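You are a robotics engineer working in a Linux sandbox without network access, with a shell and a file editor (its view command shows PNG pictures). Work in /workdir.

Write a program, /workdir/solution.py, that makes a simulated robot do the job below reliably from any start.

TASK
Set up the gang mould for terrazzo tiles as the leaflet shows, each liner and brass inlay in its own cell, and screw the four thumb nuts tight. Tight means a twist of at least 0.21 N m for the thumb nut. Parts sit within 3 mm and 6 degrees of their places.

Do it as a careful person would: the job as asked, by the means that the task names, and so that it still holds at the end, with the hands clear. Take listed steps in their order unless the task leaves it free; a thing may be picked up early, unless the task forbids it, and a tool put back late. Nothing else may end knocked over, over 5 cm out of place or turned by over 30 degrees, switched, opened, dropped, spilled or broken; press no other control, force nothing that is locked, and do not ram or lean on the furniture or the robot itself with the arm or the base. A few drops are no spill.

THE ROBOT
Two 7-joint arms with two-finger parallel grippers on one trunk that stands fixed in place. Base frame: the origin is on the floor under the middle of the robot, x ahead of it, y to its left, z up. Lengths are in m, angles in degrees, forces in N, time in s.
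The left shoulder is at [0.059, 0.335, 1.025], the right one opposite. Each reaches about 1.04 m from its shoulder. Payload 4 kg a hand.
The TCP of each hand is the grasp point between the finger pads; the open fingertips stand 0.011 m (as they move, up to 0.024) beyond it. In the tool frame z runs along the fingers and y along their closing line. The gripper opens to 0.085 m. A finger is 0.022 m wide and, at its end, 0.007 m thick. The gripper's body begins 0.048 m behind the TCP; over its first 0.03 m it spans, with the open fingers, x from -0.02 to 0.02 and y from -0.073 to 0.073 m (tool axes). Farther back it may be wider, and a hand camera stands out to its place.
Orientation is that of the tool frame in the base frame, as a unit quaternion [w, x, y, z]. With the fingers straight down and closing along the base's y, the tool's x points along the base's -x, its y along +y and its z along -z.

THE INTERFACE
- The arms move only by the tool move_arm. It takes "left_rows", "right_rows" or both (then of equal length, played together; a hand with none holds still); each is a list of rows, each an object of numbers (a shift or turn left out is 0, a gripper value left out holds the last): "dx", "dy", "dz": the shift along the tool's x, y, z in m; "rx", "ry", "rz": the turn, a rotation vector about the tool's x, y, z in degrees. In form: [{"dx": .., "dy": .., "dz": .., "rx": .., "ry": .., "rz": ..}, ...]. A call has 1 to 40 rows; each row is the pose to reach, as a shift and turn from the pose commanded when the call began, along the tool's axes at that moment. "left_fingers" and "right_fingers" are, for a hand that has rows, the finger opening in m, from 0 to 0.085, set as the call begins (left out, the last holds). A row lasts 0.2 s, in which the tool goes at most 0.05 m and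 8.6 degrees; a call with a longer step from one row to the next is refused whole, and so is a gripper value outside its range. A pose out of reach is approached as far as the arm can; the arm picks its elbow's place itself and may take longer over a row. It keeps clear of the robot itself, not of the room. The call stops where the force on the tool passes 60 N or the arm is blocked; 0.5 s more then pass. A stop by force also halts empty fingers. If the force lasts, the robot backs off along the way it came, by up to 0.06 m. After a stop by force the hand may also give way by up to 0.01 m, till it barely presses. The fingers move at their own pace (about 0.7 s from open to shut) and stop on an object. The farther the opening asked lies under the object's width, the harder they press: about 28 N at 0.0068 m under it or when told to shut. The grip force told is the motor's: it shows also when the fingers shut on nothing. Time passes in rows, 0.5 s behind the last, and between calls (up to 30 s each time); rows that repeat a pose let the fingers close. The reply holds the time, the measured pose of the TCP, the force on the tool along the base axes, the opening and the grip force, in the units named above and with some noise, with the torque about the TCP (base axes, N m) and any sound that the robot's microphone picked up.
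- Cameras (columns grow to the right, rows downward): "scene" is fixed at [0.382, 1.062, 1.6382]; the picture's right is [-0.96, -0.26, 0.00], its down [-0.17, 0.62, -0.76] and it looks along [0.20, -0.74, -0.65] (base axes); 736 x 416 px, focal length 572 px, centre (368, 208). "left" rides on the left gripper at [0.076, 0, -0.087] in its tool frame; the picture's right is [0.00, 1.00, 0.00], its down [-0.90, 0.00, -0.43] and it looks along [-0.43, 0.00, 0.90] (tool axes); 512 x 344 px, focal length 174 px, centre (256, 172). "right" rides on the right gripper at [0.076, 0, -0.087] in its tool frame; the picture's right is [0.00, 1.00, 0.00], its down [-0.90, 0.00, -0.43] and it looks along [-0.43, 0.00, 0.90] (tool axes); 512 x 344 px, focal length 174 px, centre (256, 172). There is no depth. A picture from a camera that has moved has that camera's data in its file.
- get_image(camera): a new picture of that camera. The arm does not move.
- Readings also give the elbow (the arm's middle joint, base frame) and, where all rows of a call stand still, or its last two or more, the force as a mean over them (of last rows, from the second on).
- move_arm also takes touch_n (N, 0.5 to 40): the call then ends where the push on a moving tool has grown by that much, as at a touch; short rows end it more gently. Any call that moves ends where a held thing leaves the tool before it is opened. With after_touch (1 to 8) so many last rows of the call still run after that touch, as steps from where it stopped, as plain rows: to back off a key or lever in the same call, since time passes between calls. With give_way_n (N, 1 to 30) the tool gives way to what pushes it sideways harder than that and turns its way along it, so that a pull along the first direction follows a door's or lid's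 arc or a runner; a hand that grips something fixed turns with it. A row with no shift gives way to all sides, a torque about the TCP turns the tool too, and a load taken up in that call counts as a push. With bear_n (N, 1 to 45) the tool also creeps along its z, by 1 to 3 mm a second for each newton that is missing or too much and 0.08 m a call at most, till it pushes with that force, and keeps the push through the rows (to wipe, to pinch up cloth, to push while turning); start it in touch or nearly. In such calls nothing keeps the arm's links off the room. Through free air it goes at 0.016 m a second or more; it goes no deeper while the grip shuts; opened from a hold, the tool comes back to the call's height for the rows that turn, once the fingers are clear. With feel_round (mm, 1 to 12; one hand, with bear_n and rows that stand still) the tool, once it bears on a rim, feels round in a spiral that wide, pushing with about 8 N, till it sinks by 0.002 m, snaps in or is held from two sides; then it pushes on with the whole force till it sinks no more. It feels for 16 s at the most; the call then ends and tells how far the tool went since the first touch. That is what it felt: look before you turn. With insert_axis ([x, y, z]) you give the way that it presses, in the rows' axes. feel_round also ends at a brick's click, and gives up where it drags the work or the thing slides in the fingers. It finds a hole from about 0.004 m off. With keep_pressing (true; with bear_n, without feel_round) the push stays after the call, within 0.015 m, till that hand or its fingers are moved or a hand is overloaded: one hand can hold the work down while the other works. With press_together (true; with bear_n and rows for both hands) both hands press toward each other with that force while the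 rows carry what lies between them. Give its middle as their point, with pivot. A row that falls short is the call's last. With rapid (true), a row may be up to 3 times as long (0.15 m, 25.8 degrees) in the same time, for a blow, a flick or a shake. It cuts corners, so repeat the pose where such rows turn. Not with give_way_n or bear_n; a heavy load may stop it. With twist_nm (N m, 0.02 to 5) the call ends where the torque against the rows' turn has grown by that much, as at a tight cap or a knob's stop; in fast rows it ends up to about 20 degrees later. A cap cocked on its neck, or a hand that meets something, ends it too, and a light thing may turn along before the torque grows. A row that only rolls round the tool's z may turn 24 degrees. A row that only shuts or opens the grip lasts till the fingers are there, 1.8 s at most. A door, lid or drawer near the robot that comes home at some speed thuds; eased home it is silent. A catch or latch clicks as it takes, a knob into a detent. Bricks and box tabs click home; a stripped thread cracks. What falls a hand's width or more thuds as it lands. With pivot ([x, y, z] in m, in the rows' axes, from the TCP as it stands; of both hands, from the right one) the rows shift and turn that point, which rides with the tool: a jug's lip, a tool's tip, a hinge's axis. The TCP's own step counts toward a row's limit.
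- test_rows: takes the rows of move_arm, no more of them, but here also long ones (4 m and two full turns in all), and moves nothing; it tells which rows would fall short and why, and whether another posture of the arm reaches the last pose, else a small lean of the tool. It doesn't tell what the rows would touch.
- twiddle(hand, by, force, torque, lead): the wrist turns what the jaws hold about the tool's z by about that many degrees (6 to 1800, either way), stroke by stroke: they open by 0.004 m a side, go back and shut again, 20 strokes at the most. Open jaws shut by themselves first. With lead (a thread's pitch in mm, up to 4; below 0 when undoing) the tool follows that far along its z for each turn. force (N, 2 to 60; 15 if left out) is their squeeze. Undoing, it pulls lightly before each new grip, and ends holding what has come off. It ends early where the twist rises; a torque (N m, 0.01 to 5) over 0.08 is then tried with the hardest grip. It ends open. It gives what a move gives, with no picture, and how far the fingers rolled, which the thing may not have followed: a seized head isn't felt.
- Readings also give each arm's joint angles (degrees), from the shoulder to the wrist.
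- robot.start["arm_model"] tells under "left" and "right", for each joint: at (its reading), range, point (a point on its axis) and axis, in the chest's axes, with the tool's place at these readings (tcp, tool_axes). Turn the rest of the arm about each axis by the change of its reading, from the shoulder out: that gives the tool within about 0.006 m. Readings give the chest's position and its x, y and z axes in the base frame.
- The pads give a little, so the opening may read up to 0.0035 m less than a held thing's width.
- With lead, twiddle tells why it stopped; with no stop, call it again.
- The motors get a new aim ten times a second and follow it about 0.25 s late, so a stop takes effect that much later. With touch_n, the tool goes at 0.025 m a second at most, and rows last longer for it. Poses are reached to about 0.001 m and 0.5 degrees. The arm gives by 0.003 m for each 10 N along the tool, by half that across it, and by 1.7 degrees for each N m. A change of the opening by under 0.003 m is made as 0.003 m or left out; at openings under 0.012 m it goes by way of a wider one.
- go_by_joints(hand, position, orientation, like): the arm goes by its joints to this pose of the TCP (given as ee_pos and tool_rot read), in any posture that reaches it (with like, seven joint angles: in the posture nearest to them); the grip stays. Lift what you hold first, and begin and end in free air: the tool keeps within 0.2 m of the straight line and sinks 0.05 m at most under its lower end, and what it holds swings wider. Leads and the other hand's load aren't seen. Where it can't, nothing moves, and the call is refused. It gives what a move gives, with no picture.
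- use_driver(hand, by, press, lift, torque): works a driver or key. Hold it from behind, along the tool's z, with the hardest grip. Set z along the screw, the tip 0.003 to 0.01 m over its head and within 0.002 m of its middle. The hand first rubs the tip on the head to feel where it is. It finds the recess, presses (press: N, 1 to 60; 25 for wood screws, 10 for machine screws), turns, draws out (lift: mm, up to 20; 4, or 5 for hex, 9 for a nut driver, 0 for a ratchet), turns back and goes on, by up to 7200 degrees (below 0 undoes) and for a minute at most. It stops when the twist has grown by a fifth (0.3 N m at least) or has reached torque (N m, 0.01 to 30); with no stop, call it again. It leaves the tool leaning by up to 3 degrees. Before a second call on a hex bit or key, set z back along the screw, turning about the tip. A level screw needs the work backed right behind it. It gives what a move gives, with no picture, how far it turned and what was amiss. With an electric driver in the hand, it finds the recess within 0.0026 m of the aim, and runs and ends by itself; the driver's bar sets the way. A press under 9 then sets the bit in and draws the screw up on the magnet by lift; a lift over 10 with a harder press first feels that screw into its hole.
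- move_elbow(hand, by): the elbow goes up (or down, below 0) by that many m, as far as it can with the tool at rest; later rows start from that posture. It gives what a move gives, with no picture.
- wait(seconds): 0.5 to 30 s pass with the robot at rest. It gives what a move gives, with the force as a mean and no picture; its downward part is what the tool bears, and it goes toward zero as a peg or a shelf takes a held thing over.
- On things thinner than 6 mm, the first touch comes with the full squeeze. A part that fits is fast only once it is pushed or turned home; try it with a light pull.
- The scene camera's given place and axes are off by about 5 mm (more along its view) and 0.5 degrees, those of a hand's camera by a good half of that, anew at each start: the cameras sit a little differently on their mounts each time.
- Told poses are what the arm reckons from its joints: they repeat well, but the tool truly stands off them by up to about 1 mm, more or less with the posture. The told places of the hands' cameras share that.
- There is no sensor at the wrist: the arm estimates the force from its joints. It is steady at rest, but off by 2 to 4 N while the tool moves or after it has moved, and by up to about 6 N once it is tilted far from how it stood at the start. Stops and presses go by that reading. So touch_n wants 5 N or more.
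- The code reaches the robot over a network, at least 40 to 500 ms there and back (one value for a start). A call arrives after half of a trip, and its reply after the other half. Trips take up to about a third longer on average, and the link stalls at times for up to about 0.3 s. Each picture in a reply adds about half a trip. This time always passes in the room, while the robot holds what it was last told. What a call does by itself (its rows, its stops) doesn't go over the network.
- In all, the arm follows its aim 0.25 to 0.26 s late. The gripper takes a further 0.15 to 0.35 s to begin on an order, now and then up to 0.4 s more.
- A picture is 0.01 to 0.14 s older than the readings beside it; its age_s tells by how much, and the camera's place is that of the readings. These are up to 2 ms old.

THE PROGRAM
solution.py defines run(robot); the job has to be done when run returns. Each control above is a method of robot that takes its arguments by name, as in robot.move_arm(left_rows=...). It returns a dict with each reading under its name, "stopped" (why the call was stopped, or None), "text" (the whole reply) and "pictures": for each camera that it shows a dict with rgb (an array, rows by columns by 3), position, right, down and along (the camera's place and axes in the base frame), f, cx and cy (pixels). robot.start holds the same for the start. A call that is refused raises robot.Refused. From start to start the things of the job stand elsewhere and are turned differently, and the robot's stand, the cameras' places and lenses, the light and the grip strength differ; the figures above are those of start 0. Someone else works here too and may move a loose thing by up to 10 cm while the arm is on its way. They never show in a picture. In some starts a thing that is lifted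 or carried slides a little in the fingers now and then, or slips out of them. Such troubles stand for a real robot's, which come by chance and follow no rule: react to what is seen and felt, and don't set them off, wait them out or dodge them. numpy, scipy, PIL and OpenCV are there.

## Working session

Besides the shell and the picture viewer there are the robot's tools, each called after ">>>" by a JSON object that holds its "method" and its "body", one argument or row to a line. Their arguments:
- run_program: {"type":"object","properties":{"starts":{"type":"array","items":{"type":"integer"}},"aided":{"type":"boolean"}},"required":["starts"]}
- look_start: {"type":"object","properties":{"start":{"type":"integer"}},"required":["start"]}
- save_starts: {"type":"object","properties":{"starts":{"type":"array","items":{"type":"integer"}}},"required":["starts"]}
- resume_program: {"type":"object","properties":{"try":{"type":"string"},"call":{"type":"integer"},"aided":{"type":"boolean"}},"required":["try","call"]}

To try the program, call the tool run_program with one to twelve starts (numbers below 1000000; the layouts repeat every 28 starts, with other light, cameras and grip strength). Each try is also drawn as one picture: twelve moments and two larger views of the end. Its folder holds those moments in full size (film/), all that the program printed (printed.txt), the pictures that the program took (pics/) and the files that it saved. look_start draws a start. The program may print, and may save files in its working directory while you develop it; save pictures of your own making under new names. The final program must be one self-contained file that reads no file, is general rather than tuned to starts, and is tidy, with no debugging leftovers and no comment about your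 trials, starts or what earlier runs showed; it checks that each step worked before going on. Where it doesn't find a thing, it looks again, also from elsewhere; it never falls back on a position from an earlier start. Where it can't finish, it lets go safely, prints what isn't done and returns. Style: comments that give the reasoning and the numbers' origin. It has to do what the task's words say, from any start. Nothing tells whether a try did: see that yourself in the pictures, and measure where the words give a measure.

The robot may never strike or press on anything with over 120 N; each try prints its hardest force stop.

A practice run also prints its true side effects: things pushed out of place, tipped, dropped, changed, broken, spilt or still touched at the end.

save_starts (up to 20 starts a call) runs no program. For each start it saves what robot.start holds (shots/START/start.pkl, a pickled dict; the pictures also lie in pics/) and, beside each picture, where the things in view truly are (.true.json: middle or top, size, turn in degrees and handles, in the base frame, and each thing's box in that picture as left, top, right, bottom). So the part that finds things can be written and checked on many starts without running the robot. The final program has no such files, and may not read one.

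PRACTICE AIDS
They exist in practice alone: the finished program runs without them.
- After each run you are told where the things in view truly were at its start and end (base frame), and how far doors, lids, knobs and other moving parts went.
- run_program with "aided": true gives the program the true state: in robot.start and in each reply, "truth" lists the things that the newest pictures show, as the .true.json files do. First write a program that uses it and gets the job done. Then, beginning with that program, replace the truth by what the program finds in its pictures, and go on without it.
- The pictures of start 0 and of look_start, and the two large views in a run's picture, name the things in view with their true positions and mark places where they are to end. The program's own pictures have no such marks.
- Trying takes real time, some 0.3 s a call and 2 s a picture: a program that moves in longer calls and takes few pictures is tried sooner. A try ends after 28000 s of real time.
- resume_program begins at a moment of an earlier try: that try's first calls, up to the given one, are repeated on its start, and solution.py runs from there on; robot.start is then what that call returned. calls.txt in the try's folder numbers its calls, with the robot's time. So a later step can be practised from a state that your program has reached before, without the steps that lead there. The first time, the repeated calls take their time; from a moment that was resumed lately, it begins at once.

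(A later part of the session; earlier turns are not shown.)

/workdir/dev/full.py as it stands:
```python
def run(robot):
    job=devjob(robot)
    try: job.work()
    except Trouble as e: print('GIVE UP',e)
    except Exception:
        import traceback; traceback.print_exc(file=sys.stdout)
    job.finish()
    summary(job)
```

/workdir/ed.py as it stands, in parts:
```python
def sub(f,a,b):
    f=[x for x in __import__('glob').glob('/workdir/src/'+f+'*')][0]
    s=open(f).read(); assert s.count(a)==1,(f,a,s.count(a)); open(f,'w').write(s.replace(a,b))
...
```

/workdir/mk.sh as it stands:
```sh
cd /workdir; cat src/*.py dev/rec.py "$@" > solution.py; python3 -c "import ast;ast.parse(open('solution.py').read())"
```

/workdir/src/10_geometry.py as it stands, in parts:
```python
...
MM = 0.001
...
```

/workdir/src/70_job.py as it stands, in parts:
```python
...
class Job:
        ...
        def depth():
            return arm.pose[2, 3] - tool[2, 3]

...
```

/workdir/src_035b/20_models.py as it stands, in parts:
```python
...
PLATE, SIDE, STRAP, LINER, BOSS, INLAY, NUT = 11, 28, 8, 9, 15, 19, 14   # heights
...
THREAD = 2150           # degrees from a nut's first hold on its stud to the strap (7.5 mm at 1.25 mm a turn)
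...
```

```bash
cd /workdir && sed -n 301,600p src/70_job.py
```

```text
    def set_down(self, spots):
        hold, arm = self.hold, self.hold.arm
        spot, play, _ = self.line_up(spots, 0.025)
        tool = spot @ hold.grip
        if not arm.press(raised(tool, 0.025), raised(tool, 0.006), pace=0.004, force=8):
            arm.press(raised(tool, -0.003), pace=0.001, force=6)
        if hold.lost or arm.pose[2, 3] > tool[2, 3] + 0.008:
            raise Trouble(f"the {hold.thing.kind.name} did not get down to its spot")
        state(arm, "set down %.1f" % ((arm.pose[2, 3] - tool[2, 3]) * 1000))
        hold.thing.pose, hold.thing.sure = spot, abs(wrap(tilt_of(spot), 90)) < 1   # else it will tip
        self.release(play)

    def fetch(self, seat):
        """Take the best-placed part for a seat, by way of a free spot where one grip won't do."""
        bench = self.bench
        for turn_number in range(12):
            self.make_sure(seat.kind)
            targets = alike(seat.kind, raised(bench.place_of(seat), seat.rest))
            plans = [(*plan_carry(thing, targets, seat.entry + 0.005, bench.room(thing), bench.base.pose), thing)
                     for thing in bench.loose(seat.kind)]
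            carry, direct, cost, thing = min(plans, key=lambda plan: plan[2], default=[None] * 4)
            if not carry:   # it may lie other than it seems, or another part of this step is in the way
                for thing in bench.loose(seat.kind):
                    thing.sure = False
                step = next(step for step in bench.steps if seat in step)
                step.append(step.pop(step.index(seat)))
                break
            note("plan", seat.name, carry.hand, direct, cost, twist_and_lean(carry.grip)[1][1], carry.width * 1000, carry.play * 1000, tilt_of(carry.origin), tilt_of(carry.target))
            if self.take(thing, carry, turn_number % 3 == 2):
                if direct:
                    return
                self.set_down([carry.target])
        raise Trouble("no way was found to bring the " + seat.name)

    def insert(self, seat, tool):
        """Lower the held part into its seat; True if it went all the way."""
        arm = self.hold.arm

        def depth():
            return arm.pose[2, 3] - tool[2, 3]

        if not arm.press(raised(tool, max(seat.entry - 0.009, -0.002)), pace=0.001, force=6):
            arm.press(raised(tool, -0.003), pace=0.002, force=7)
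        state(arm, "down %.1f" % (depth() * 1000))
        # Halfway to the lowest ledge that may hold it up: its own guide, or a liner beside it.
        home = (seat.rest + min(seat.entry, LINER * MM)) / 2
        for push in (8, 8, 15):   # a rim may hold it up, then the shoulder below a stud's thread
            if depth() > home and not self.hold.lost:
                arm.play([arm.aim] * 3, bear_n=push, feel_round=3, insert_axis=(-arm.aim[2, :3]).tolist())
                state(arm, "felt %.1f %s" % (depth() * 1000, (arm.pose[:2, 3] - tool[:2, 3]).round(4) * 1000))
        return depth() < home and np.linalg.norm(arm.pose[:2, 3] - tool[:2, 3]) < 6 * MM

    def start_nut(self, seat, tool):
        """Set the held nut on its stud and turn it in by a tooth; True if a light pull finds it fast."""
        arm, grip = self.hold.arm, self.hold.grip
        arm.press(raised(tool, seat.entry - 0.003), pace=0.001, force=6)
        tool = raised(tool, arm.pose[2, 3] - tool[2, 3])
        poses = [tool @ inv(grip) @ turn(Z, -angle) @ grip for angle in np.linspace(0, NUTS.period, 5)]
        # The arm is soft: aiming 4 mm lower presses with about 5 N.
        check(arm.play([raised(pose, -0.004) for pose in poses] + poses[-1:], free=False))
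        arm.press(raised(poses[-1], 0.006), pace=0.001, force=6)
        fast = arm.pose[2, 3] < tool[2, 3] + 0.0025
        state(arm, "nut %.1f %s" % ((tool @ inv(grip))[2, 3] * 1000 - 787, fast))
        check(arm.play(poses[-1:], free=False))
        return fast

    def bring_home(self, seat):
        """Put the held part in its seat, with a new look before each attempt; gives the fingers' play."""
        bench, hold, arm = self.bench, self.hold, self.hold.arm
        height = max(seat.entry + 0.008, 0.022)
        # A nut finds its stud from 1.3 mm off and can't feel round, so it is tried beside the aim too.
        asides = [(0, 0)] * 2 + list(polygon(1.5 * MM, 4)) * (seat.kind is NUTS)
        for aside in asides:
            place = raised(bench.place_of(seat), seat.rest)
            target, play, view = self.line_up(alike(seat.kind, place), height - seat.rest)
            bench.refit_mould([view])
            if seat.on:   # a liner has a little play, mostly in turning about its pin
                offset = bench.seated(seat.on, [view], spread(0.5, 0.2, 0.1, 0.03, 0.03, 0.5))[1]
                seat.on.thing.pose = levelled(seat.on.thing.pose @ offset)
            pose = bench.place_of(seat) @ inv(place) @ target
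            tool, lower = shift(*aside) @ pose @ hold.grip, self.start_nut if seat.kind is NUTS else self.insert
            if not arm.press(raised(tool, seat.entry + 0.006), raised(tool, seat.entry + 0.004), pace=0.003, force=8):
                if lower(seat, tool) and not hold.lost:
                    hold.thing.pose = raised(pose, seat.rest * (seat.kind is NUTS))
                    return play
            self.draw_out(tool[2, 3] + height)
        raise Trouble(f"the {seat.name} does not go in")

    def draw_out(self, level):
        """Lift the held part till the TCP is at this level. A part that sticks is let go of."""
        hold, arm = self.hold, self.hold.arm
        hold.doubt, low = Hold.PUSHED, -np.inf
        arm.play([raised(arm.aim, 0.004)] * 2, free=False)   # takes the push off
        while arm.pose[2, 3] > low + 2 * MM and not hold.lost:
            low = arm.pose[2, 3]
            # Lifting the mould by one edge takes some 12 N.
            if low > level or not arm.press(raised(arm.aim, level - low), pace=0.002, force=10):
                return check(arm.play([arm.aim] * 2))
        hold.thing.pose = arm.pose @ inv(hold.grip)
        self.release(0.003)
        raise Trouble(f"the {hold.thing.kind.name} has stayed behind")

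    def check_seat(self, seat, arm):
        """See that a part has stayed where the hand left it; where one picture leaves doubt, look round it."""
        bench, thing, play = self.bench, seat.thing, spread(1, 1, 1, 1, 1, 2)
        for close in (True, False):
            views = [arm.look()] if close else self.look_round(thing.middle)
            bench.refit_mould(views)
            if bench.seated(seat, views, play)[0] > (CLEARLY if close else FOUND):
                return
        bench.forget(thing)
        raise Trouble(f"the {seat.name} is not seen in its place")

    def fill(self, seat):
        self.fetch(seat)
        arm, play = self.hold.arm, self.bring_home(seat)
        seat.thing = self.hold.thing
        self.release(play)
        if seat.kind is not NUTS:   # a nut has been tried with a pull
            self.check_seat(seat, arm)

    # -- The nuts -----------------------------------------------------------

    def tighten(self, seat, stops):
        """Turn a nut, with strokes of the whole hand about its stud, till so many have met the torque."""
        bench, width = self.bench, 30 * MM
        plan = plan_strokes(bench.place_of(seat), bench.room(seat.thing))
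        if not plan:
            raise Trouble(f"no hand can turn {seat.name}")
        arm, grip, stroke = self.use(plan[0]), *plan[1:]
        note("strokes", arm.hand, stroke, *twist_and_lean(grip)[1], twist_and_lean(bench.place_of(seat) @ grip)[0])
        self.travel(arm, within_reach(arm.hand, aloft(bench.place_of(seat) @ grip)), width + 0.012)
        bench.refit_mould([arm.look()])
        place = bench.place_of(seat)

        def arc(first, last, sink):
            count = int(abs(last - first) / 7.5) + 1
            return [raised(place @ turn(Z, -first - share * (last - first)) @ grip, sink * (0.5 - share))
                    for share in np.arange(1, count + 1) / count]

        def centred():
            """The arm yields to the nut along the closing line, which tells where the stud is."""
            closing = arm.aim[:3, 1]
            return shift(*closing * (closing @ (arm.pose[:3, 3] - arm.aim[:3, 3]))) @ place

        check(arm.move(aloft(place @ grip), raised(place @ grip, 0.5 * MM), pace=0.004, touch_n=10))
        for number in range(max(int(THREAD - seat.turned), 0) // stroke + 12):
            arm.play([arm.aim], 0.0, free=False)
            if not -0.004 < arm.opening - width < 0.002:
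                break
            place = centred()
            stopped = arm.play(arc(0, stroke, MM), free=False, twist_nm=TWIST)
            angle, place = -wrap(yaw_of(inv(place) @ arm.aim @ inv(grip))), centred()
            seat.turned += angle
            state(arm, "stroke %d %.0f" % (number, seat.turned))
            arm.play([arm.aim], width + 0.012, free=False)
            # A twist that rises long before the nut can be down comes from something else.
            stops -= "torque" in (stopped or "") and seat.turned > 0.8 * THREAD
            if not stops:
                break
            check(arm.play(arc(angle, 0, -MM)))
        if stops:
            if not seat.tight:   # it may never have caught its thread
                bench.forget(seat.thing)
            raise Trouble(f"{seat.name} does not get tight")
        seat.tight, seat.thing.pose = True, bench.place_of(seat)
        check(arm.move(within_reach(arm.hand, aloft(arm.aim)), pace=0.015))

    # -- The whole ----------------------------------------------------------

    def put_away(self):
        """Set what is held on a free spot, or else back where it came from."""
        hold, arm, bench = self.hold, self.hold.arm, self.bench
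        self.draw_out(within_reach(arm.hand, aloft(arm.aim, hold.load))[2, 3])
        try:
            self.set_down(free_spots(hold.thing.kind, bench.room(hold.thing), bench.base.pose) + [hold.origin])
        except Trouble:
            if self.hold and not hold.lost:
                tool = hold.origin @ hold.grip
                self.travel(arm, within_reach(arm.hand, aloft(tool, hold.load)))
                arm.press(raised(tool, -0.01), pace=0.003, force=7)
                hold.thing.pose = arm.pose @ inv(hold.grip)

    def free_hands(self):
        """Set aside what is held, and lift both hands clear."""
        try:
            if self.hold and not self.hold.lost:
                self.put_away()
        except Trouble as trouble:
            print("While setting a part aside:", trouble)
        if self.hold:   # it has fallen, or will now
            self.hold.thing.pose = self.hold.arm.pose @ inv(self.hold.grip)
            self.bench.forget(self.hold.thing, self.hold.origin)
        self.hold = None
        for arm in self.arms.values():
            if apart(arm.aim, aloft(arm.aim))[0] > 3 * MM:
                arm.play([arm.aim], arm.opening + 0.008, free=False)
                arm.move(within_reach(arm.hand, aloft(arm.aim)), pace=0.01)

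    def persist(self, action, *arguments):
        """Do a step; after any trouble, look at the whole bench again and begin the step anew."""
        for attempt in range(6):
            try:
                if attempt:
                    self.free_hands()
                    self.survey()
                return action(*arguments)
            except (Trouble, self.robot.Refused) as trouble:
                last = trouble
                print(f"{self.readings['time_s']:.0f} s:", trouble)
        raise Trouble(last)

    def begin(self):
        for hand, arm in self.arms.items():
            arm.swing(parking_place(hand, 90))
        self.survey()

    def advance(self, step):
        """Do the next open seat of a step, if there is one."""
        seat = next((seat for seat in step if not seat.done), None)
        if seat and not seat.thing and not self.bench.adopt(seat):
            self.fill(seat)
        if seat and seat.kind is NUTS:
            self.tighten(seat, 3)

    def work(self):
        if not self.bench.things:
            self.persist(self.begin)
            self.persist(self.slide_base)
            dump(self, "base")
        for step in self.bench.steps:
            while not all(seat.done for seat in step):
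                self.persist(self.advance, step)
                dump(self, sum(seat.done for seat in self.bench.seats))
        for seat in self.bench.steps[-1][:-1]:   # the later nuts have drawn the straps down further
            self.persist(self.tighten, seat, 1)

    def finish(self):
        """Let go of everything and take the hands back to where they began."""
        try:
            self.free_hands()
            for arm in self.arms.values():
                self.park(arm)
            for arm in self.arms.values():
                arm.swing(arm.home)
        except (Trouble, self.robot.Refused) as trouble:
            print("While clearing the hands:", trouble)
```

```bash
cd /workdir && for d in runs/036_*; do echo $d; awk '/plan strap/{p=1} /plan thumb/{p=0} p&&/^(down|felt)|seated strap/' $d/trace.txt | cut -c1-150; done
```

```text
runs/036_start100
down 16.3 r [785.5 -67.1 819.7] e [0.1 0.4 0. ] [0.18 0.02 0.08] F [0.1 1.1 0.6] Tq [0.08, 0.12, 0.01] w 30.0 42.2 t 745.8  9 (right hand): the force 
felt 4.8 [-0.5 -0.6] r [784.9 -68.1 808.2] e [0. 0. 0.] [0. 0. 0.] F [-0.8  0.5  2.6] Tq [0.15, 0.3, -0.04] w 30.0 41.5 t 749.4  3 (right hand): it sa
  seated strap, pin side 0.55 0.69 448 [ 0.41  0.27  3.81  0.07 -1.27  0.05]
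down 17.0 l [685.7 -65.3 819.7] e [-0.4 -0.  -0. ] [-0.73  0.21 -0.12] F [1.  1.2 0.5] Tq [-0.22, -0.02, 0.19] w 30.0 41.5 t 780.8  11 (left hand): th
felt 1.0 [-1.8  2.2] l [684.3 -63.1 803.7] e [0. 0. 0.] [0. 0. 0.] F [-0.5  0.8  5.1] Tq [0.05, -0.18, 0.1] w 30.0 42.3 t 788.3  3 (left hand): it san
  seated strap, plain side 0.54 0.78 582 [-1.47 -0.12  1.35  0.07 -0.01 -0.06]
runs/036_start107
down 14.3 l [774.1 163.2 818. ] e [-0.2 -0.1  0. ] [ 0.19  0.22 -0.06] F [ 0.2 -0.5 -2.2] Tq [-0.07, -0.08, -0.12] w 30.0 21.4 t 747.6  9 (left hand):
felt -1.4 [-0.7  0.2] l [773.6 163.5 802.3] e [0. 0. 0.] [0. 0. 0.] F [-0.5  0.9  6.6] Tq [-0.19, 0.26, -0.26] w 30.0 21.0 t 761.2  3 (left hand): it 
  seated strap, pin side 0.6 0.83 549 [ 0.3   0.01 -0.41  0.37 -0.19 -0.11]
down 4.3 l [673.7 158.6 806.7] e [-0.3 -0.4 -0. ] [-0.14 -0.06  0.12] F [0.2 1.1 0.8] Tq [-0.35, -0.05, -0.08] w 30.0 20.7 t 793.7  6 (left hand): the
  seated strap, plain side 0.5 0.79 620 [ 1.1   0.54  3.62  0.04 -1.57  0.18]
runs/036_start112
runs/036_start113
down 4.6 r [783.3 -18.9 810.6] e [ 0.3 -0.2 -0. ] [ 0.22  0.01 -0.08] F [ 0.4 -0.5 -0.6] Tq [0.21, 0.16, 0.06] w 29.9 25.8 t 851.4  7 (right hand): th
  seated strap, pin side 0.67 0.77 479 [ 0.42 -0.24  3.85  0.17 -2.54 -0.27]
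down 2.7 l [683.8  -2.1 806.7] e [-0.  -0.3 -0. ] [ 0.6   0.05 -0.05] F [-0.4  0.4  1.7] Tq [-0.19, -0.06, 0.05] w 29.9 25.6 t 888.2  6 (left hand): t
  seated strap, plain side 0.47 0.77 641 [-0.92 -0.15  2.78  0.32  0.66  0.01]
runs/036_start114
down 8.4 l [763.7  22.4 811.8] e [-0.1  0.5  1.4] [ 0.08  0.04 -0.12] F [ 0.4  2.8 -0.1] Tq [-0.21, 0.0, 0.07] w 30.0 31.8 t 785.4  5 (left hand): the
felt 0.4 [0.  1.4] l [763.8  23.3 803.8] e [0. 0. 0.] [0. 0. 0.] F [-1.9  3.1  5.5] Tq [-0.11, -0.12, 0.18] w 30.0 31.7 t 792.2  3 (left hand): it san
  seated strap, pin side 0.54 0.83 487 [ 0.34 -0.13  0.54  0.13  0.14 -0.04]
down 0.4 l [664.5  12.7 802.9] e [0.7 0.1 3.4] [0.57 0.14 0.18] F [-1.5  0.9  3. ] Tq [0.1, 0.11, 0.24] w 30.0 31.5 t 827.9  
  seated strap, plain side 0.54 0.76 643 [-0.14  0.13  0.54 -0.12 -0.13  0.03]
runs/036_start115
down 8.3 r [779.2 -91.  812.4] e [ 0.2 -0.6  1.3] [-0.23 -0.12  0.07] F [ 0.2 -4.5  1.7] Tq [0.43, -0.02, 0.19] w 29.9 38.3 t 831.7  5 (right hand): t
felt 0.2 [-0.6 -2.2] r [778.4 -92.6 804.3] e [0. 0. 0.] [0. 0. 0.] F [-1.2 -4.4  6.7] Tq [0.5, -0.05, 0.13] w 29.9 38.7 t 837.3  3 (right hand): it sa
  seated strap, pin side 0.57 0.81 487 [ 0.54 -0.07  0.17  0.15 -0.27  0.01]
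down 0.3 l [679.5 -74.5 803.7] e [ 0.4 -0.8  3.3] [ 0.21 -0.13 -0.18] F [-0.2  0.7  4. ] Tq [0.04, 0.53, 0.26] w 29.9 38.5 t 878.5  
  seated strap, plain side 0.53 0.75 565 [-0.39  0.1   1.3   0.06  0.25  0.03]
runs/036_start48
down 16.2 l [784.5  77.4 819.5] e [-0.2 -0.3  0. ] [ 0.02 -0.21  0.06] F [-1.2  2.3  1.4] Tq [-0.15, 0.12, 0.05] w 30.0 32.5 t 785.2  9 (left hand): t
felt 8.6 [-1.  -0.4] l [783.7  77.3 811.9] e [0. 0. 0.] [0. 0. 0.] F [-2.1  2.4  5. ] Tq [-0.27, 0.05, -0.06] w 30.0 32.3 t 788.8  3 (left hand): it s
felt 1.2 [-2.   1.2] l [782.7  78.9 804.5] e [0. 0. 0.] [0. 0. 0.] F [-0.8  2.1  5. ] Tq [-0.04, 0.1, 0.08] w 30.0 33.1 t 793.1  3 (left hand): it san
  seated strap, pin side 0.52 0.79 459 [ 1.09  0.34  1.42  0.11  0.11 -0.11]
down 8.5 l [684.3  68.  810. ] e [-0.3  0.2  1.5] [ 0.04  0.03 -0.26] F [-0.2  0.2  2. ] Tq [-0.21, -0.1, 0.01] w 30.0 33.1 t 828.4  5 (left hand): th
felt 3.2 [-0.6 -1.2] l [684.   66.6 804.7] e [0. 0. 0.] [0. 0. 0.] F [-1.5  0.1  6.5] Tq [-0.02, 0.01, 0.7] w 30.4 32.7 t 846.2  
  seated strap, plain side 0.44 0.74 642 [ 0.29  0.03  1.98 -0.11 -0.72 -0.3 ]
runs/036_start99
down 0.2 l [787.6  70.6 803.6] e [0.3 0.4 3.2] [-0.08  0.13 -0.02] F [-1.2  1.9  2.7] Tq [-0.14, -0.18, 0.1] w 30.0 20.6 t 901.6  
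  seated strap, pin side 0.57 0.82 395 [-0.57 -0.09  0.69  0.11  0.18 -0.01]
down 5.2 l [687.   61.7 807. ] e [ 0.5 -0.1  0. ] [0.14 0.06 0.06] F [-0.2  0.3  0.4] Tq [0.1, -0.25, 0.18] w 30.0 20.8 t 939.7  6 (left hand): the fo
  seated strap, plain side 0.54 0.75 583 [-0.6  -0.28  3.71 -0.11  1.44  0.19]
```

View /workdir/start0/pics/000_scene.png

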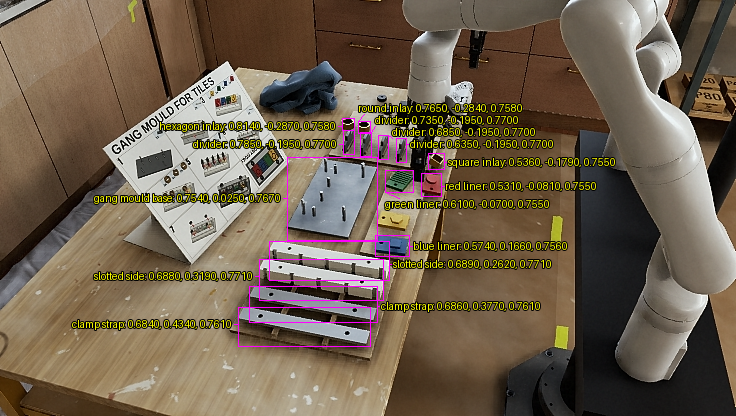

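```bash
cd /workdir && for s in 100 107 113 99; do echo $s; grep -E '^nut|^stroke (0|1) |strokes' runs/036_start$s/trace.txt | cut -c1-170; grep -E '^stroke' runs/036_start$s/trace.txt | grep -i torque | cut -c1-20 | tr '\n' ';'; echo; done; ls shots | head -50 | tr '\n' ' '
```

```text
100
nut 9.8 True r [690.3  21.9 822.8] e [-0.2  0.4 -1.4] [0.1  0.29 0.08] F [-2.1  0.6 -2.4] Tq [-0.01, 0.14, 0.0] w 30.0 41.7 t 821.1  6 (right hand): the force on the tool
  strokes left 120 -0.0 5.0 0.0 -149.41
stroke 0 120 l [691.3  22.  814.7] e [0.3 0.2 0.1] [ 0.14 -0.31 -0.07] F [-0.3  1.1  0.1] Tq [-0.16, -0.05, 0.28] w 29.5 41.6 t 840.6  
stroke 1 240 l [691.3  21.9 815.4] e [ 0.1 -0.1  0.8] [-0.1  -0.23 -0.07] F [-0.1  0.8  0.4] Tq [-0.17, -0.05, 0.26] w 29.5 41.6 t 851.4  
nut 7.7 True r [ 677.  -152.9  821.4] e [-0.1  0.5 -0.1] [ 0.02 -0.01  0.05] F [-0.4  0.2 -1.4] Tq [-0.06, 0.04, 0.1] w 30.0 41.9 t 1069.5  5 (right hand): the force on t
  strokes right 120 0.0 -0.0 0.0 -139.74
stroke 0 120 r [ 677.6 -152.   814.7] e [ 0.1 -0.2  1. ] [ 0.09 -0.07  0.31] F [-0.1  0.1  2.1] Tq [-0.06, 0.03, 0.05] w 29.5 41.7 t 1092.8  
stroke 1 240 r [ 677.4 -152.5  814.7] e [ 0.1 -1.   1. ] [-0.  -0.  -0.1] F [ 0.4 -2.4  1.3] Tq [-0.01, -0.02, -0.11] w 29.5 41.5 t 1103.8  
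nut 7.3 True r [787.1  12.8 823.6] e [-0.6  0.  -0.1] [0.16 0.14 0.06] F [-1.7  0.1 -2.4] Tq [-0.05, 0.16, -0.05] w 29.5 41.6 t 1322.0  7 (right hand): the force on the t
  strokes left 90 0.0 25.0 -0.0 -159.22
stroke 0 90 l [789.2  17.8 817.4] e [0.4 0.1 1.2] [ 0.15 -0.27  0.03] F [-1.   2.   1.3] Tq [-0.14, -0.44, 0.07] w 28.8 42.1 t 1340.9  
stroke 1 180 l [789.6  17.2 818. ] e [ 0.5 -0.8  1.8] [-0.29 -0.16 -0.25] F [ 1.  -1.5  2.8] Tq [0.3, -0.16, 0.08] w 28.8 41.7 t 1350.5  
nut 7.2 True r [ 775.4 -159.7  823.1] e [-0.9  0.9  0. ] [0.26 0.19 0.12] F [-3.1  0.4 -0.5] Tq [0.13, 0.03, -0.12] w 30.0 41.4 t 1591.8  7 (right hand): the force on the
  strokes right 120 -0.0 10.0 0.0 -109.69
stroke 0 120 r [ 775.  -157.6  816. ] e [-0.7  0.9  0.7] [ 0.25 -0.08  0.26] F [-3.3  1.5  1.1] Tq [-0.12, -0.07, -0.15] w 29.5 41.7 t 1608.6  
stroke 1 240 r [ 775.6 -158.   815.7] e [0.3 0.3 0.4] [-0.04 -0.21 -0.  ] F [ 2.7 -0.7  1.5] Tq [-0.06, -0.09, 0.0] w 29.5 41.8 t 1619.7  
  strokes left 120 -0.0 5.0 0.0 -149.46
stroke 0 2152 l [690.3  19.9 816.5] e [0. 0. 0.] [0. 0. 0.] F [0.3 2.  2.1] Tq [-0.67, -0.04, -0.17] w 28.8 41.7 t 1829.4  3 (left hand): the torque grew by the amount as
  strokes right 120 -0.0 -0.0 0.0 -139.42
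stroke 0 2133 r [ 678.2 -151.3  814.7] e [0. 0. 0.] [0. 0. 0.] F [-0.1  1.2 -0.1] Tq [0.14, 0.1, -0.34] w 29.5 41.8 t 1843.8  2 (right hand): the torque grew by the amoun
  strokes left 90 0.0 25.0 -0.0 -159.51
stroke 0 2177 l [786.   11.6 816.6] e [0. 0. 0.] [0. 0. 0.] F [-0.6  1.6 -0.6] Tq [-0.15, -0.15, -0.28] w 28.8 41.5 t 1859.3  4 (left hand): the torque grew by the amount
stroke 17 2137 l [69;stroke 18 2140 l [69;stroke 19 2144 l [68;stroke 17 2112 r [ 6;stroke 18 2127 r [ 6;stroke 19 2130 r [ 6;stroke 23 2113 l [78;stroke 24 2155 l [78;stroke 25 2165 l [78;stroke 17 2113 r [ 7;stroke 18 2142 r [ 7;stroke 19 2143 r [ 7;stroke 0 2152 l [690;stroke 0 2133 r [ 67;stroke 0 2177 l [786;
107
nut 8.1 True l [676.4 252.7 824.8] e [ 0.1 -0.1 -0.3] [ 0.15 -0.14  0.24] F [ 1.6  1.4 -1.3] Tq [-0.24, -0.01, -0.31] w 30.0 20.9 t 834.9  5 (left hand): the force on the
  strokes left 120 -0.0 -0.0 -0.0 -166.0
stroke 0 120 l [674.5 246.8 814.5] e [-0.7 -0.4  0.8] [-0.21  0.27 -0.13] F [-1.3 -3.5  2.7] Tq [0.01, 0.05, -0.15] w 29.6 20.4 t 852.8  
stroke 1 240 l [675.  247.8 814.5] e [0.3 0.4 0.8] [0.02 0.16 0.03] F [-0.2  1.8  3.8] Tq [-0.25, -0.18, -0.01] w 29.6 21.0 t 864.6  
nut 7.4 True r [670.6  74.5 822.8] e [ 0.1 -0.5 -0.1] [ 0.05 -0.06  0.01] F [ 0.3 -2.  -0.8] Tq [-0.09, 0.16, 0.01] w 30.0 20.5 t 1151.4  6 (right hand): the force on the
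  strokes left 120 -0.0 -0.0 -0.0 -165.83
stroke 0 120 l [671.9  73.5 814.6] e [-0.1 -0.2  0.9] [-0.14  0.18 -0.13] F [1.1 0.5 3.2] Tq [-0.1, 0.12, -0.02] w 29.6 21.0 t 1174.0  
stroke 1 240 l [671.8  73.3 813.7] e [-0.2 -0.3 -0. ] [-0.07  0.09 -0.13] F [1.2 0.8 0.4] Tq [-0.32, 0.0, -0.09] w 29.6 20.4 t 1187.1  
nut 6.8 True l [773.4 252.7 823.4] e [-0.2 -0.1  0. ] [ 0.07 -0.15 -0.03] F [ 1.5  3.  -1. ] Tq [-0.21, 0.11, -0.41] w 30.0 20.9 t 1452.6  6 (left hand): the force on the
  strokes left 120 -0.0 5.0 0.0 -126.17
stroke 0 120 l [774.9 246.2 815.5] e [-0.  -1.6  0.9] [-0.3  -0.   -0.21] F [ 2.4 -0.4  2.4] Tq [-0.49, 0.07, -0.26] w 28.8 20.7 t 1477.9  
stroke 1 240 l [774.8 246.8 815.5] e [ 0.3 -0.6  0.9] [-0.34  0.17  0.1 ] F [0.7 0.  2.5] Tq [-0.41, -0.16, -0.05] w 28.8 20.5 t 1490.4  
nut 8.1 True r [767.1  71.2 824.5] e [-0.3  0.3 -0.1] [ 0.11 -0.22 -0.16] F [ 1.7 -0.1 -1.4] Tq [0.07, 0.32, 0.11] w 30.0 21.1 t 1772.9  7 (right hand): the force on the 
  strokes left 90 -0.0 15.0 0.0 -156.01
stroke 0 90 l [770.2  75.8 817.1] e [-0.3  0.5  1.3] [-0.14  0.15 -0.09] F [0.6 1.4 1.3] Tq [-0.01, 0.08, -0.18] w 29.2 21.7 t 1794.7  
stroke 1 180 l [770.4  75.5 817.3] e [ 0.1 -0.1  1.5] [-0.3   0.12 -0.1 ] F [0.7 2.  3.2] Tq [-0.02, 0.02, -0.07] w 28.8 20.9 t 1804.8  
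  strokes left 120 -0.0 -0.0 -0.0 -166.06
stroke 0 2637 l [676.  246.5 815. ] e [0. 0. 0.] [0. 0. 0.] F [0.1 3.3 1.7] Tq [-0.45, -0.04, -0.15] w 29.6 20.8 t 2118.1  10 (left hand): the torque grew by the amount a
  strokes left 120 -0.0 -0.0 -0.0 -165.95
stroke 0 2420 l [672.9  73.8 815.3] e [0. 0. 0.] [0. 0. 0.] F [0.2 2.7 2. ] Tq [-0.73, 0.09, -0.09] w 29.2 20.6 t 2130.7  4 (left hand): the torque grew by the amount ask
  strokes left 120 -0.0 5.0 0.0 -125.95
stroke 0 2739 l [774.4 247.2 815.4] e [-0.5 -0.5  0.8] [0.16 0.12 0.39] F [-2.7  0.9  3.4] Tq [-0.38, 0.0, 0.11] w 29.2 20.4 t 2148.2  
stroke 1 2859 l [774.1 247.9 815.3] e [-0.3  0.5  0.7] [ 0.04 -0.06  0.55] F [-0.9  1.4  2.6] Tq [-0.11, 0.05, 0.19] w 29.2 20.4 t 2162.2  
stroke 20 2421 l [67;stroke 22 2562 l [67;stroke 23 2583 l [67;stroke 19 2364 l [67;stroke 20 2385 l [67;stroke 21 2402 l [67;stroke 17 2121 l [77;stroke 18 2143 l [77;stroke 22 2619 l [77;stroke 24 2186 l [76;stroke 25 2252 l [76;stroke 30 2615 l [76;stroke 0 2637 l [676;stroke 0 2420 l [672;stroke 2 2863 l [773;
113
nut 7.9 True r [687.1  81.4 823.2] e [-0.2 -0.2 -0.1] [-0.33 -0.07  0.15] F [ 0.9 -1.1 -2.4] Tq [0.07, 0.15, 0.03] w 29.3 26.0 t 932.2  6 (right hand): the force on the t
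  strokes left 120 -0.0 -0.0 -0.0 -168.52
stroke 0 120 l [687.9  80.5 814.4] e [-1.6 -1.8  0.7] [-0.23  0.12 -0.27] F [-4.3 -1.4  0.6] Tq [-0.12, 0.01, -0.08] w 29.7 25.6 t 953.6  
stroke 1 240 l [688.3  81.7 814.7] e [-0.4 -0.6  1. ] [-0.03 -0.16 -0.01] F [-1.5 -3.3  2.3] Tq [-0.16, -0.16, -0.15] w 29.7 25.6 t 965.3  
nut 8.0 True r [678.9 -90.6 822.3] e [-0.2 -0.1 -0.3] [ 0.08 -0.09  0.23] F [-1.3  1.9 -0.3] Tq [-0.3, -0.17, -0.04] w 29.7 26.1 t 1213.6  5 (right hand): the force on th
  strokes right 120 0.0 -0.0 0.0 -138.81
stroke 0 120 r [678.4 -92.2 815. ] e [ 0.  -1.1  1.3] [ 0.03 -0.32 -0.16] F [-2.8 -3.5  3.2] Tq [0.18, -0.03, 0.04] w 29.7 25.9 t 1238.1  
stroke 1 240 r [678.4 -92.  815.2] e [-0.1 -0.5  1.5] [ 0.09 -0.07  0.  ] F [-1.4 -1.8  2.5] Tq [-0.02, -0.16, 0.0] w 29.7 25.8 t 1249.2  
nut 7.8 True r [783.7  75.  823.9] e [-0.4 -0.7 -0.4] [0.04 0.14 0.14] F [-1.  -0.3 -2.4] Tq [-0.11, -0.29, 0.03] w 29.9 25.9 t 1497.1  7 (right hand): the force on the t
  strokes left 90 0.0 20.0 -0.0 -157.83
stroke 0 90 l [787.1  80.1 817.4] e [-0.3 -0.8  1.3] [-0.24  0.17 -0.43] F [ 1.5 -5.   1. ] Tq [0.27, -0.35, 0.06] w 28.8 25.5 t 1518.8  
stroke 1 180 l [786.3  81.  817.3] e [-0.5  0.   1.2] [-0.02 -0.1  -0.3 ] F [ 0.6 -3.9  0.2] Tq [0.12, -0.19, 0.08] w 28.8 26.1 t 1528.4  
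nut 7.5 True r [776.4 -97.1 822.8] e [-0.5  0.2 -0.5] [0.2  0.09 0.19] F [-2.6  2.3 -0.3] Tq [-0.31, -0.23, 0.06] w 29.7 25.9 t 1837.7  6 (right hand): the force on the t
  strokes right 90 0.0 15.0 0.0 -118.66
stroke 0 90 r [774.4 -95.6 816.6] e [-0.6  0.6  0.8] [ 0.31  0.1  -0.01] F [-1.7  2.4  0.7] Tq [-0.44, -0.39, 0.05] w 29.7 25.2 t 1854.5  
stroke 1 180 r [774.9 -95.7 816.9] e [-0.3  0.3  1.1] [-0.04  0.06 -0.19] F [-1.7  0.8  1. ] Tq [-0.12, -0.3, 0.04] w 29.7 25.7 t 1863.9  
  strokes left 120 -0.0 -0.0 -0.0 -168.68
stroke 0 2308 l [689.7  82.  815. ] e [0. 0. 0.] [0. 0. 0.] F [-4.  -1.7  0.8] Tq [-0.01, -0.19, -0.06] w 28.8 25.9 t 2108.6  5 (left hand): the torque grew by the amount
  strokes right 120 -0.0 -0.0 -0.0 -138.46
stroke 0 2390 r [678.8 -91.7 814.9] e [0. 0. 0.] [0. 0. 0.] F [-2.3  1.5  0.8] Tq [-0.35, -0.03, 0.04] w 29.3 24.9 t 2127.9  10 (right hand): the torque grew by the amoun
  strokes left 90 0.0 20.0 -0.0 -158.59
stroke 0 2179 l [784.5  76.8 816.9] e [0. 0. 0.] [0. 0. 0.] F [-2.7 -1.2  1.1] Tq [-0.12, -0.35, -0.02] w 29.3 25.5 t 2146.3  5 (left hand): the torque grew by the amount
stroke 17 2119 l [68;stroke 18 2141 l [68;stroke 20 2286 l [68;stroke 17 2126 r [67;stroke 18 2152 r [67;stroke 20 2331 r [67;stroke 4 395 l [783.;stroke 24 2144 l [78;stroke 25 2146 l [78;stroke 26 2148 l [78;stroke 23 2138 r [77;stroke 24 2148 r [ 7;stroke 25 2162 r [77;stroke 0 2308 l [689;stroke 0 2390 r [678;stroke 0 2179 l [784;
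99
nut 7.3 True r [682.  145.  823.3] e [-0.3 -0.6 -0.4] [0.1  0.39 0.05] F [-1.2 -1.8  0.1] Tq [-0.19, -0.23, -0.09] w 30.0 20.3 t 986.5  7 (right hand): the force on the t
  strokes left 120 -0.0 -0.0 -0.0 -162.58
stroke 0 120 l [683.6 146.1 814.4] e [0.6 0.6 0.7] [ 0.07 -0.09  0.08] F [ 1.7 -0.2  0.6] Tq [-0.02, -0.11, 0.07] w 29.5 20.9 t 1009.8  
stroke 1 240 l [683.5 145.4 814.8] e [ 0.1 -0.2  1.1] [0.02 0.16 0.08] F [0.1 0.5 2.4] Tq [0.07, 0.04, 0.08] w 29.5 21.2 t 1023.3  
nut 7.8 True r [692.1 -27.4 822.4] e [-0.3 -0.4  0. ] [-0.22 -0.02  0.16] F [-2.2 -0.2 -0.6] Tq [-0.27, -0.32, 0.14] w 30.0 21.1 t 1289.4  7 (right hand): the force on th
  strokes right 120 -0.0 5.0 -0.0 -92.56
stroke 0 120 r [691.2 -27.4 815.3] e [ 0.4 -0.4  0.7] [ 0.01 -0.01  0.2 ] F [-1.5 -3.1  2.5] Tq [-0.13, -0.41, 0.08] w 28.8 20.5 t 1309.4  
stroke 1 240 r [691.4 -27.5 815.1] e [ 0.6 -0.4  0.5] [ 0.01 -0.01  0.09] F [-1.  -3.9  3.1] Tq [0.01, -0.07, 0.04] w 28.8 20.5 t 1320.9  
nut 5.2 False r [778.5 149.2 832.2] e [-0.2  0.1 -0.5] [-0.09 -0.06  0.28] F [-1.3  0.3 -0.3] Tq [-0.29, -0.4, 0.04] w 30.0 20.5 t 1573.8  
nut 5.5 True r [779.1 149.2 825.6] e [-0.5 -0.2 -8.5] [-0.12  0.39  0.05] F [-1.2  0.2 -4.4] Tq [-0.03, -0.34, 0.51] w 29.5 20.8 t 1592.3  
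  strokes left 120 -0.0 15.0 -0.0 -132.96
stroke 0 120 l [782.5 153.8 817.1] e [-0.3 -0.9  1.3] [-0.23  0.09 -0.12] F [-0.7 -1.   0.8] Tq [-0.16, -0.38, 0.14] w 29.5 20.6 t 1615.7  
stroke 1 240 l [782.5 154.3 816.7] e [-0.1  0.1  0.9] [0.   0.1  0.31] F [-2.   0.3  0.7] Tq [-0.11, -0.33, 0.08] w 29.5 20.6 t 1629.3  
nut 7.8 True r [788.8 -24.3 824.1] e [ 0.2 -0.6  0. ] [-0.14  0.28 -0.03] F [-1.  -0.5  0. ] Tq [-0.32, -0.23, 0.17] w 30.0 20.6 t 1884.1  6 (right hand): the force on th
  strokes right 90 0.0 25.0 -0.0 -112.24
stroke 0 90 r [787.6 -21.5 816.8] e [ 0.5 -1.   0.6] [-0.    0.04 -0.08] F [-1.8 -2.6  1.5] Tq [-0.07, -0.56, 0.07] w 29.5 20.7 t 1899.4  
stroke 1 180 r [786.6 -20.8 816.7] e [-0.2  0.4  0.5] [-0.07  0.17 -0.22] F [-1.7  0.3  1.5] Tq [-0.24, -0.28, 0.21] w 29.5 20.6 t 1909.2  
  strokes left 120 -0.0 -0.0 -0.0 -162.25
stroke 0 2422 l [683.7 146.3 814.3] e [0.3 0.7 0.6] [-0.18 -0.14  0.33] F [ 1.7  0.8 -0.5] Tq [-0.13, -0.19, 0.17] w 30.0 20.8 t 2179.2  
stroke 1 2441 l [683.4 145.7 815. ] e [0. 0. 0.] [0. 0. 0.] F [-0.4  0.4 -0.9] Tq [0.05, -0.17, -0.06] w 29.3 21.0 t 2188.5  4 (left hand): the torque grew by the amount 
  strokes right 120 0.0 5.0 -0.0 -92.26
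stroke 0 2267 r [691.3 -27.3 815.5] e [ 0.2 -0.3  0.9] [-0.13 -0.09  0.11] F [-1.9 -2.7  3. ] Tq [-0.23, -0.2, 0.4] w 28.8 20.9 t 2209.6  
stroke 1 2305 r [691.4 -29.  815.5] e [0. 0. 0.] [0. 0. 0.] F [-0.6 -0.8  0.9] Tq [-0.08, -0.22, 0.0] w 29.5 21.2 t 2219.4  6 (right hand): the torque grew by the amount 
  strokes left 120 -0.0 15.0 0.0 -132.3
stroke 0 2398 l [782.3 154.2 816.5] e [0. 0. 0.] [0. 0. 0.] F [-2.  -0.3 -0.5] Tq [0.04, -0.13, -0.08] w 29.5 20.6 t 2241.9  17 (left hand): the torque grew by the amount
stroke 17 2146 l [68;stroke 18 2162 l [68;stroke 20 2302 l [68;stroke 4 563 r [691.;stroke 15 1780 r [69;stroke 19 2143 r [69;stroke 20 2147 r [69;stroke 18 2178 l [77;stroke 19 2261 l [78;stroke 20 2282 l [78;stroke 3 354 r [786.;stroke 15 1384 r [78;stroke 24 2143 r [78;stroke 25 2182 r [78;stroke 26 2193 r [78;stroke 1 2441 l [683;stroke 1 2305 r [691;stroke 0 2398 l [782;
0 1 10 11 12 13 14 15 16 17 18 19 2 20 21 22 23 24 25 26 27 3 4 5 6 7 8 9 
```

```bash
cd /workdir && grep -E '^stroke' runs/036_start107/trace.txt | awk '$3>1900' | sed 's/e \[[^]]*\] \[[^]]*\] //' | cut -c1-140; grep -n -B1 -A3 'twist_nm' runs/036_start107/replies.txt | tail -30 | cut -c1-420
```

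```text
stroke 15 1920 l [674.9 247.7 814.3] F [1.6 0.9 3.7] Tq [-0.08, 0.15, -0.1] w 28.8 20.8 t 1030.0  
stroke 16 2040 l [674.7 247.2 814.3] F [-0.2  1.5  3.1] Tq [-0.06, -0.14, -0.11] w 28.8 21.0 t 1043.3  
stroke 17 2160 l [674.9 247.3 814. ] F [0.1 1.4 0.7] Tq [-0.17, 0.04, 0.18] w 29.6 20.5 t 1055.1  
stroke 18 2280 l [674.8 247.1 814.1] F [-0.9  1.9  4.1] Tq [-0.15, 0.05, 0.0] w 29.6 20.7 t 1068.2  
stroke 19 2400 l [674.9 247.  814.1] F [0.  1.2 0.9] Tq [-0.26, -0.11, -0.01] w 29.6 20.6 t 1081.1  
stroke 20 2421 l [675.9 247.2 814.5] F [0.4 0.5 0.5] Tq [-0.13, 0.04, -0.17] w 29.2 20.3 t 1090.2  5 (left hand): the torque grew by the amo
stroke 21 2541 l [674.6 247.2 814.1] F [-2.2  1.3  0.1] Tq [-0.32, -0.07, 0.02] w 29.6 20.6 t 1100.1  
stroke 22 2562 l [675.1 247.2 814.8] F [-1.5  0.7 -0.7] Tq [-0.16, -0.23, -0.11] w 29.2 20.4 t 1109.6  5 (left hand): the torque grew by the
stroke 23 2583 l [675.3 247.2 814.6] F [0.2 0.  2.2] Tq [-0.09, 0.05, -0.13] w 29.2 20.8 t 1116.5  5 (left hand): the torque grew by the amo
stroke 15 1920 l [672.   73.4 814.8] F [1.1 1.  4.7] Tq [-0.16, 0.07, -0.09] w 29.6 20.8 t 1354.5  
stroke 16 2040 l [671.9  73.1 814.9] F [-1.   2.2  3.8] Tq [-0.25, -0.1, -0.15] w 29.6 20.8 t 1366.1  
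stroke 17 2160 l [672.2  74.1 814.3] F [1.3 0.8 0.6] Tq [-0.2, 0.11, 0.08] w 30.0 20.8 t 1378.7  
stroke 18 2280 l [671.9  73.3 814.1] F [0.9 1.  2.4] Tq [-0.4, 0.0, -0.07] w 30.0 20.5 t 1392.4  
stroke 19 2364 l [671.8  74.  815.1] F [0.6 2.3 0.6] Tq [-0.39, 0.16, -0.12] w 29.6 20.7 t 1405.0  13 (left hand): the torque grew by the am
stroke 20 2385 l [671.3  73.7 814.5] F [ 0.2 -0.1  0.8] Tq [-0.1, 0.16, -0.14] w 29.6 20.7 t 1413.3  5 (left hand): the torque grew by the a
stroke 21 2402 l [672.5  73.6 814.4] F [0.9 1.9 1.1] Tq [-0.58, -0.05, -0.18] w 29.2 21.0 t 1420.1  3 (left hand): the torque grew by the am
stroke 15 1920 l [774.5 247.1 814.9] F [-0.2  2.9  2.5] Tq [-0.28, -0.12, -0.14] w 28.8 20.0 t 1654.2  
stroke 16 2040 l [774.5 247.1 815.5] F [0.7 1.2 2.5] Tq [-0.14, -0.03, -0.06] w 28.8 20.5 t 1666.1  
stroke 17 2121 l [773.9 246.4 815.5] F [-0.2  3.3  2.6] Tq [-0.43, -0.09, -0.36] w 28.8 20.7 t 1677.4  12 (left hand): the torque grew by th
stroke 18 2143 l [774.6 245.6 815.7] F [1.8 2.2 1.1] Tq [-0.03, 0.15, 0.01] w 29.2 21.0 t 1686.3  5 (left hand): the torque grew by the amou
stroke 19 2263 l [774.2 247.6 815.7] F [-1.3  3.3  1.1] Tq [-0.44, -0.15, 0.2] w 29.6 20.6 t 1697.0  
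stroke 20 2383 l [774.1 247.7 815.6] F [ 0.5 -0.8  1.5] Tq [0.13, -0.15, 0.18] w 29.6 21.3 t 1710.0  
stroke 21 2503 l [774.2 247.4 815.6] F [-0.6  3.2  4. ] Tq [-0.41, -0.16, 0.21] w 29.6 21.1 t 1723.3  
stroke 22 2619 l [774.4 246.8 815.4] F [1.2 2.1 2.1] Tq [-0.32, 0.1, -0.27] w 28.8 20.9 t 1736.5  17 (left hand): the torque grew by the amo
stroke 21 1980 l [770.7  75.2 817.6] F [-1.4  0.9  5.2] Tq [-0.07, 0.01, -0.39] w 28.8 20.8 t 2010.0  
stroke 22 2070 l [770.7  74.9 817.9] F [ 0.1 -2.8  3.1] Tq [0.22, 0.32, -0.19] w 28.8 21.1 t 2020.0  
stroke 23 2160 l [770.4  75.3 816.8] F [-0.1 -1.   1.4] Tq [-0.08, -0.08, 0.17] w 29.6 20.8 t 2031.0  
stroke 24 2186 l [768.3  72.2 817.1] F [0.3 2.4 2.2] Tq [-0.14, 0.02, -0.28] w 29.2 21.0 t 2039.9  6 (left hand): the torque grew by the amo
stroke 25 2252 l [768.9  74.5 816.3] F [-0.4  0.4  0.7] Tq [0.0, 0.03, -0.11] w 30.0 20.6 t 2049.2  10 (left hand): the torque grew by the a
stroke 26 2342 l [770.3  75.8 817.3] F [-1.1  1.3  3.3] Tq [-0.22, 0.0, 0.07] w 29.2 20.6 t 2060.3  
stroke 27 2432 l [770.1  76.2 816.8] F [-1.8  2.   2.1] Tq [-0.36, -0.23, -0.02] w 29.2 20.2 t 2071.5  
stroke 28 2522 l [770.8  74.9 817.1] F [-0.5  1.5  2. ] Tq [-0.35, -0.17, 0.13] w 29.2 20.7 t 2083.2  
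stroke 29 2612 l [770.6  75.  817. ] F [-0.9 -1.4  4.6] Tq [0.1, 0.03, 0.13] w 29.2 20.8 t 2094.5  
stroke 30 2615 l [768.6  70.5 817.2] F [0.8 3.8 1.8] Tq [-0.33, 0.15, -0.23] w 29.6 21.2 t 2102.4  2 (left hand): the torque grew by the amo
stroke 0 2637 l [676.  246.5 815. ] F [0.1 3.3 1.7] Tq [-0.45, -0.04, -0.15] w 29.6 20.8 t 2118.1  10 (left hand): the torque grew by the am
stroke 0 2420 l [672.9  73.8 815.3] F [0.2 2.7 2. ] Tq [-0.73, 0.09, -0.09] w 29.2 20.6 t 2130.7  4 (left hand): the torque grew by the amou
stroke 0 2739 l [774.4 247.2 815.4] F [-2.7  0.9  3.4] Tq [-0.38, 0.0, 0.11] w 29.2 20.4 t 2148.2  
stroke 1 2859 l [774.1 247.9 815.3] F [-0.9  1.4  2.6] Tq [-0.11, 0.05, 0.19] w 29.2 20.4 t 2162.2  
stroke 2 2863 l [773.9 244.7 815.6] F [2.  2.2 1.3] Tq [-0.16, 0.19, -0.22] w 29.6 21.1 t 2171.6  2 (left hand): the torque grew by the amou
--
16672-chest axes: [[1.0, 0.0, 0.0], [0.0, 1.0, 0.0], [0.0, 0.0, 1.0]]
16673:# 865 move_arm {'twist_nm': 0.35, 'left_rows': (17, [0.0, 1.3, 0.8, 0.1, -0.1, 120.0])} 
16674- time_s: 2118.1
16675-left_ee_pos: [0.676, 0.2465, 0.815]
16676-left_tool_rot: [-0.003, 0.939, -0.343, -0.002]
--
16805-chest axes: [[1.0, 0.0, 0.0], [0.0, 1.0, 0.0], [0.0, 0.0, 1.0]]
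16806:# 872 move_arm {'twist_nm': 0.35, 'left_rows': (17, [0.0, 0.5, 1.0, -0.0, 0.0, 120.1])} 
16807- time_s: 2130.7
16808-left_ee_pos: [0.6729, 0.0738, 0.8153]
16809-left_tool_rot: [0.0, 0.999, -0.034, 0.001]
--
16938-chest axes: [[1.0, 0.0, 0.0001], [0.0, 1.0, 0.0], [-0.0001, 0.0, 1.0]]
16939:# 879 move_arm {'twist_nm': 0.35, 'left_rows': (17, [1.8, -1.7, 1.0, -10.4, 0.1, 119.5])} 
16940- time_s: 2148.2
16941-left_ee_pos: [0.7744, 0.2472, 0.8154]
16942-left_tool_rot: [0.023, 0.84, -0.541, 0.035]
--
17026-chest axes: [[1.0, 0.0, 0.0], [0.0, 1.0, 0.0], [0.0, 0.0, 1.0]]
17027:# 883 move_arm {'twist_nm': 0.35, 'left_rows': (17, [1.9, -1.4, 1.2, -10.6, -0.1, 119.5])} 
17028- time_s: 2162.2
17029-left_ee_pos: [0.7741, 0.2479, 0.8153]
17030-left_tool_rot: [0.023, 0.841, -0.54, 0.037]
--
17114-chest axes: [[1.0, 0.0, 0.0], [0.0, 1.0, 0.0], [0.0, 0.0, 1.0]]
17115:# 887 move_arm {'twist_nm': 0.35, 'left_rows': (17, [2.1, -1.1, 1.0, -10.5, 0.0, 119.5])} 
17116- time_s: 2171.6
17117-left_ee_pos: [0.7739, 0.2447, 0.8156]
17118-left_tool_rot: [-0.02, 0.903, 0.427, 0.04]
```

```bash
cd /workdir && cat ed.py && cp -r src src_036b && python3 - <<'E'
from ed import *
sub('70','''        # Halfway to the lowest ledge that may hold it up: its own guide, or a liner beside it.
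        home = (seat.rest + min(seat.entry, LINER * MM)) / 2
        for push in (8, 8, 15):   # a rim may hold it up, then the shoulder below a stud's thread
            if depth() > home and not self.hold.lost:
''','''        for push in (8, 8, 15):   # a rim may hold it up, then the shoulder below a stud's thread
            if depth() > 3 * MM and not self.hold.lost:
''')
sub('70','''        return depth() < home and''','''        # Halfway to the lowest ledge that may hold it up: its own guide, or a liner beside it.
        home = (seat.rest + min(seat.entry, LINER * MM)) / 2
        return depth() < home and''')
sub('70','''            # A twist that rises long before the nut can be down comes from something else.
            stops -= "torque" in (stopped or "") and seat.turned > 0.8 * THREAD
''','''            # A twist that rises before the nut can be down comes from something else. The count of
            # degrees may be short, so a nut that hardly turns at all is believed sooner.
            stops -= "torque" in (stopped or "") and seat.turned > (0.8 if angle < 25 else 0.96) * THREAD
''')
E
bash mk.sh dev/full.py
```

```text
def sub(f,a,b):
    f=[x for x in __import__('glob').glob('/workdir/src/'+f+'*')][0]
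    s=open(f).read(); assert s.count(a)==1,(f,a,s.count(a)); open(f,'w').write(s.replace(a,b))
def between(f,a,b,new):
    f=[x for x in __import__('glob').glob('/workdir/src/'+f+'*')][0]
    s=open(f).read(); assert s.count(a)==1,(f,a,s.count(a)); i=s.index(a); j=s.index(b,i+1) if b else len(s); open(f,'w').write(s[:i]+new+s[j:])
```

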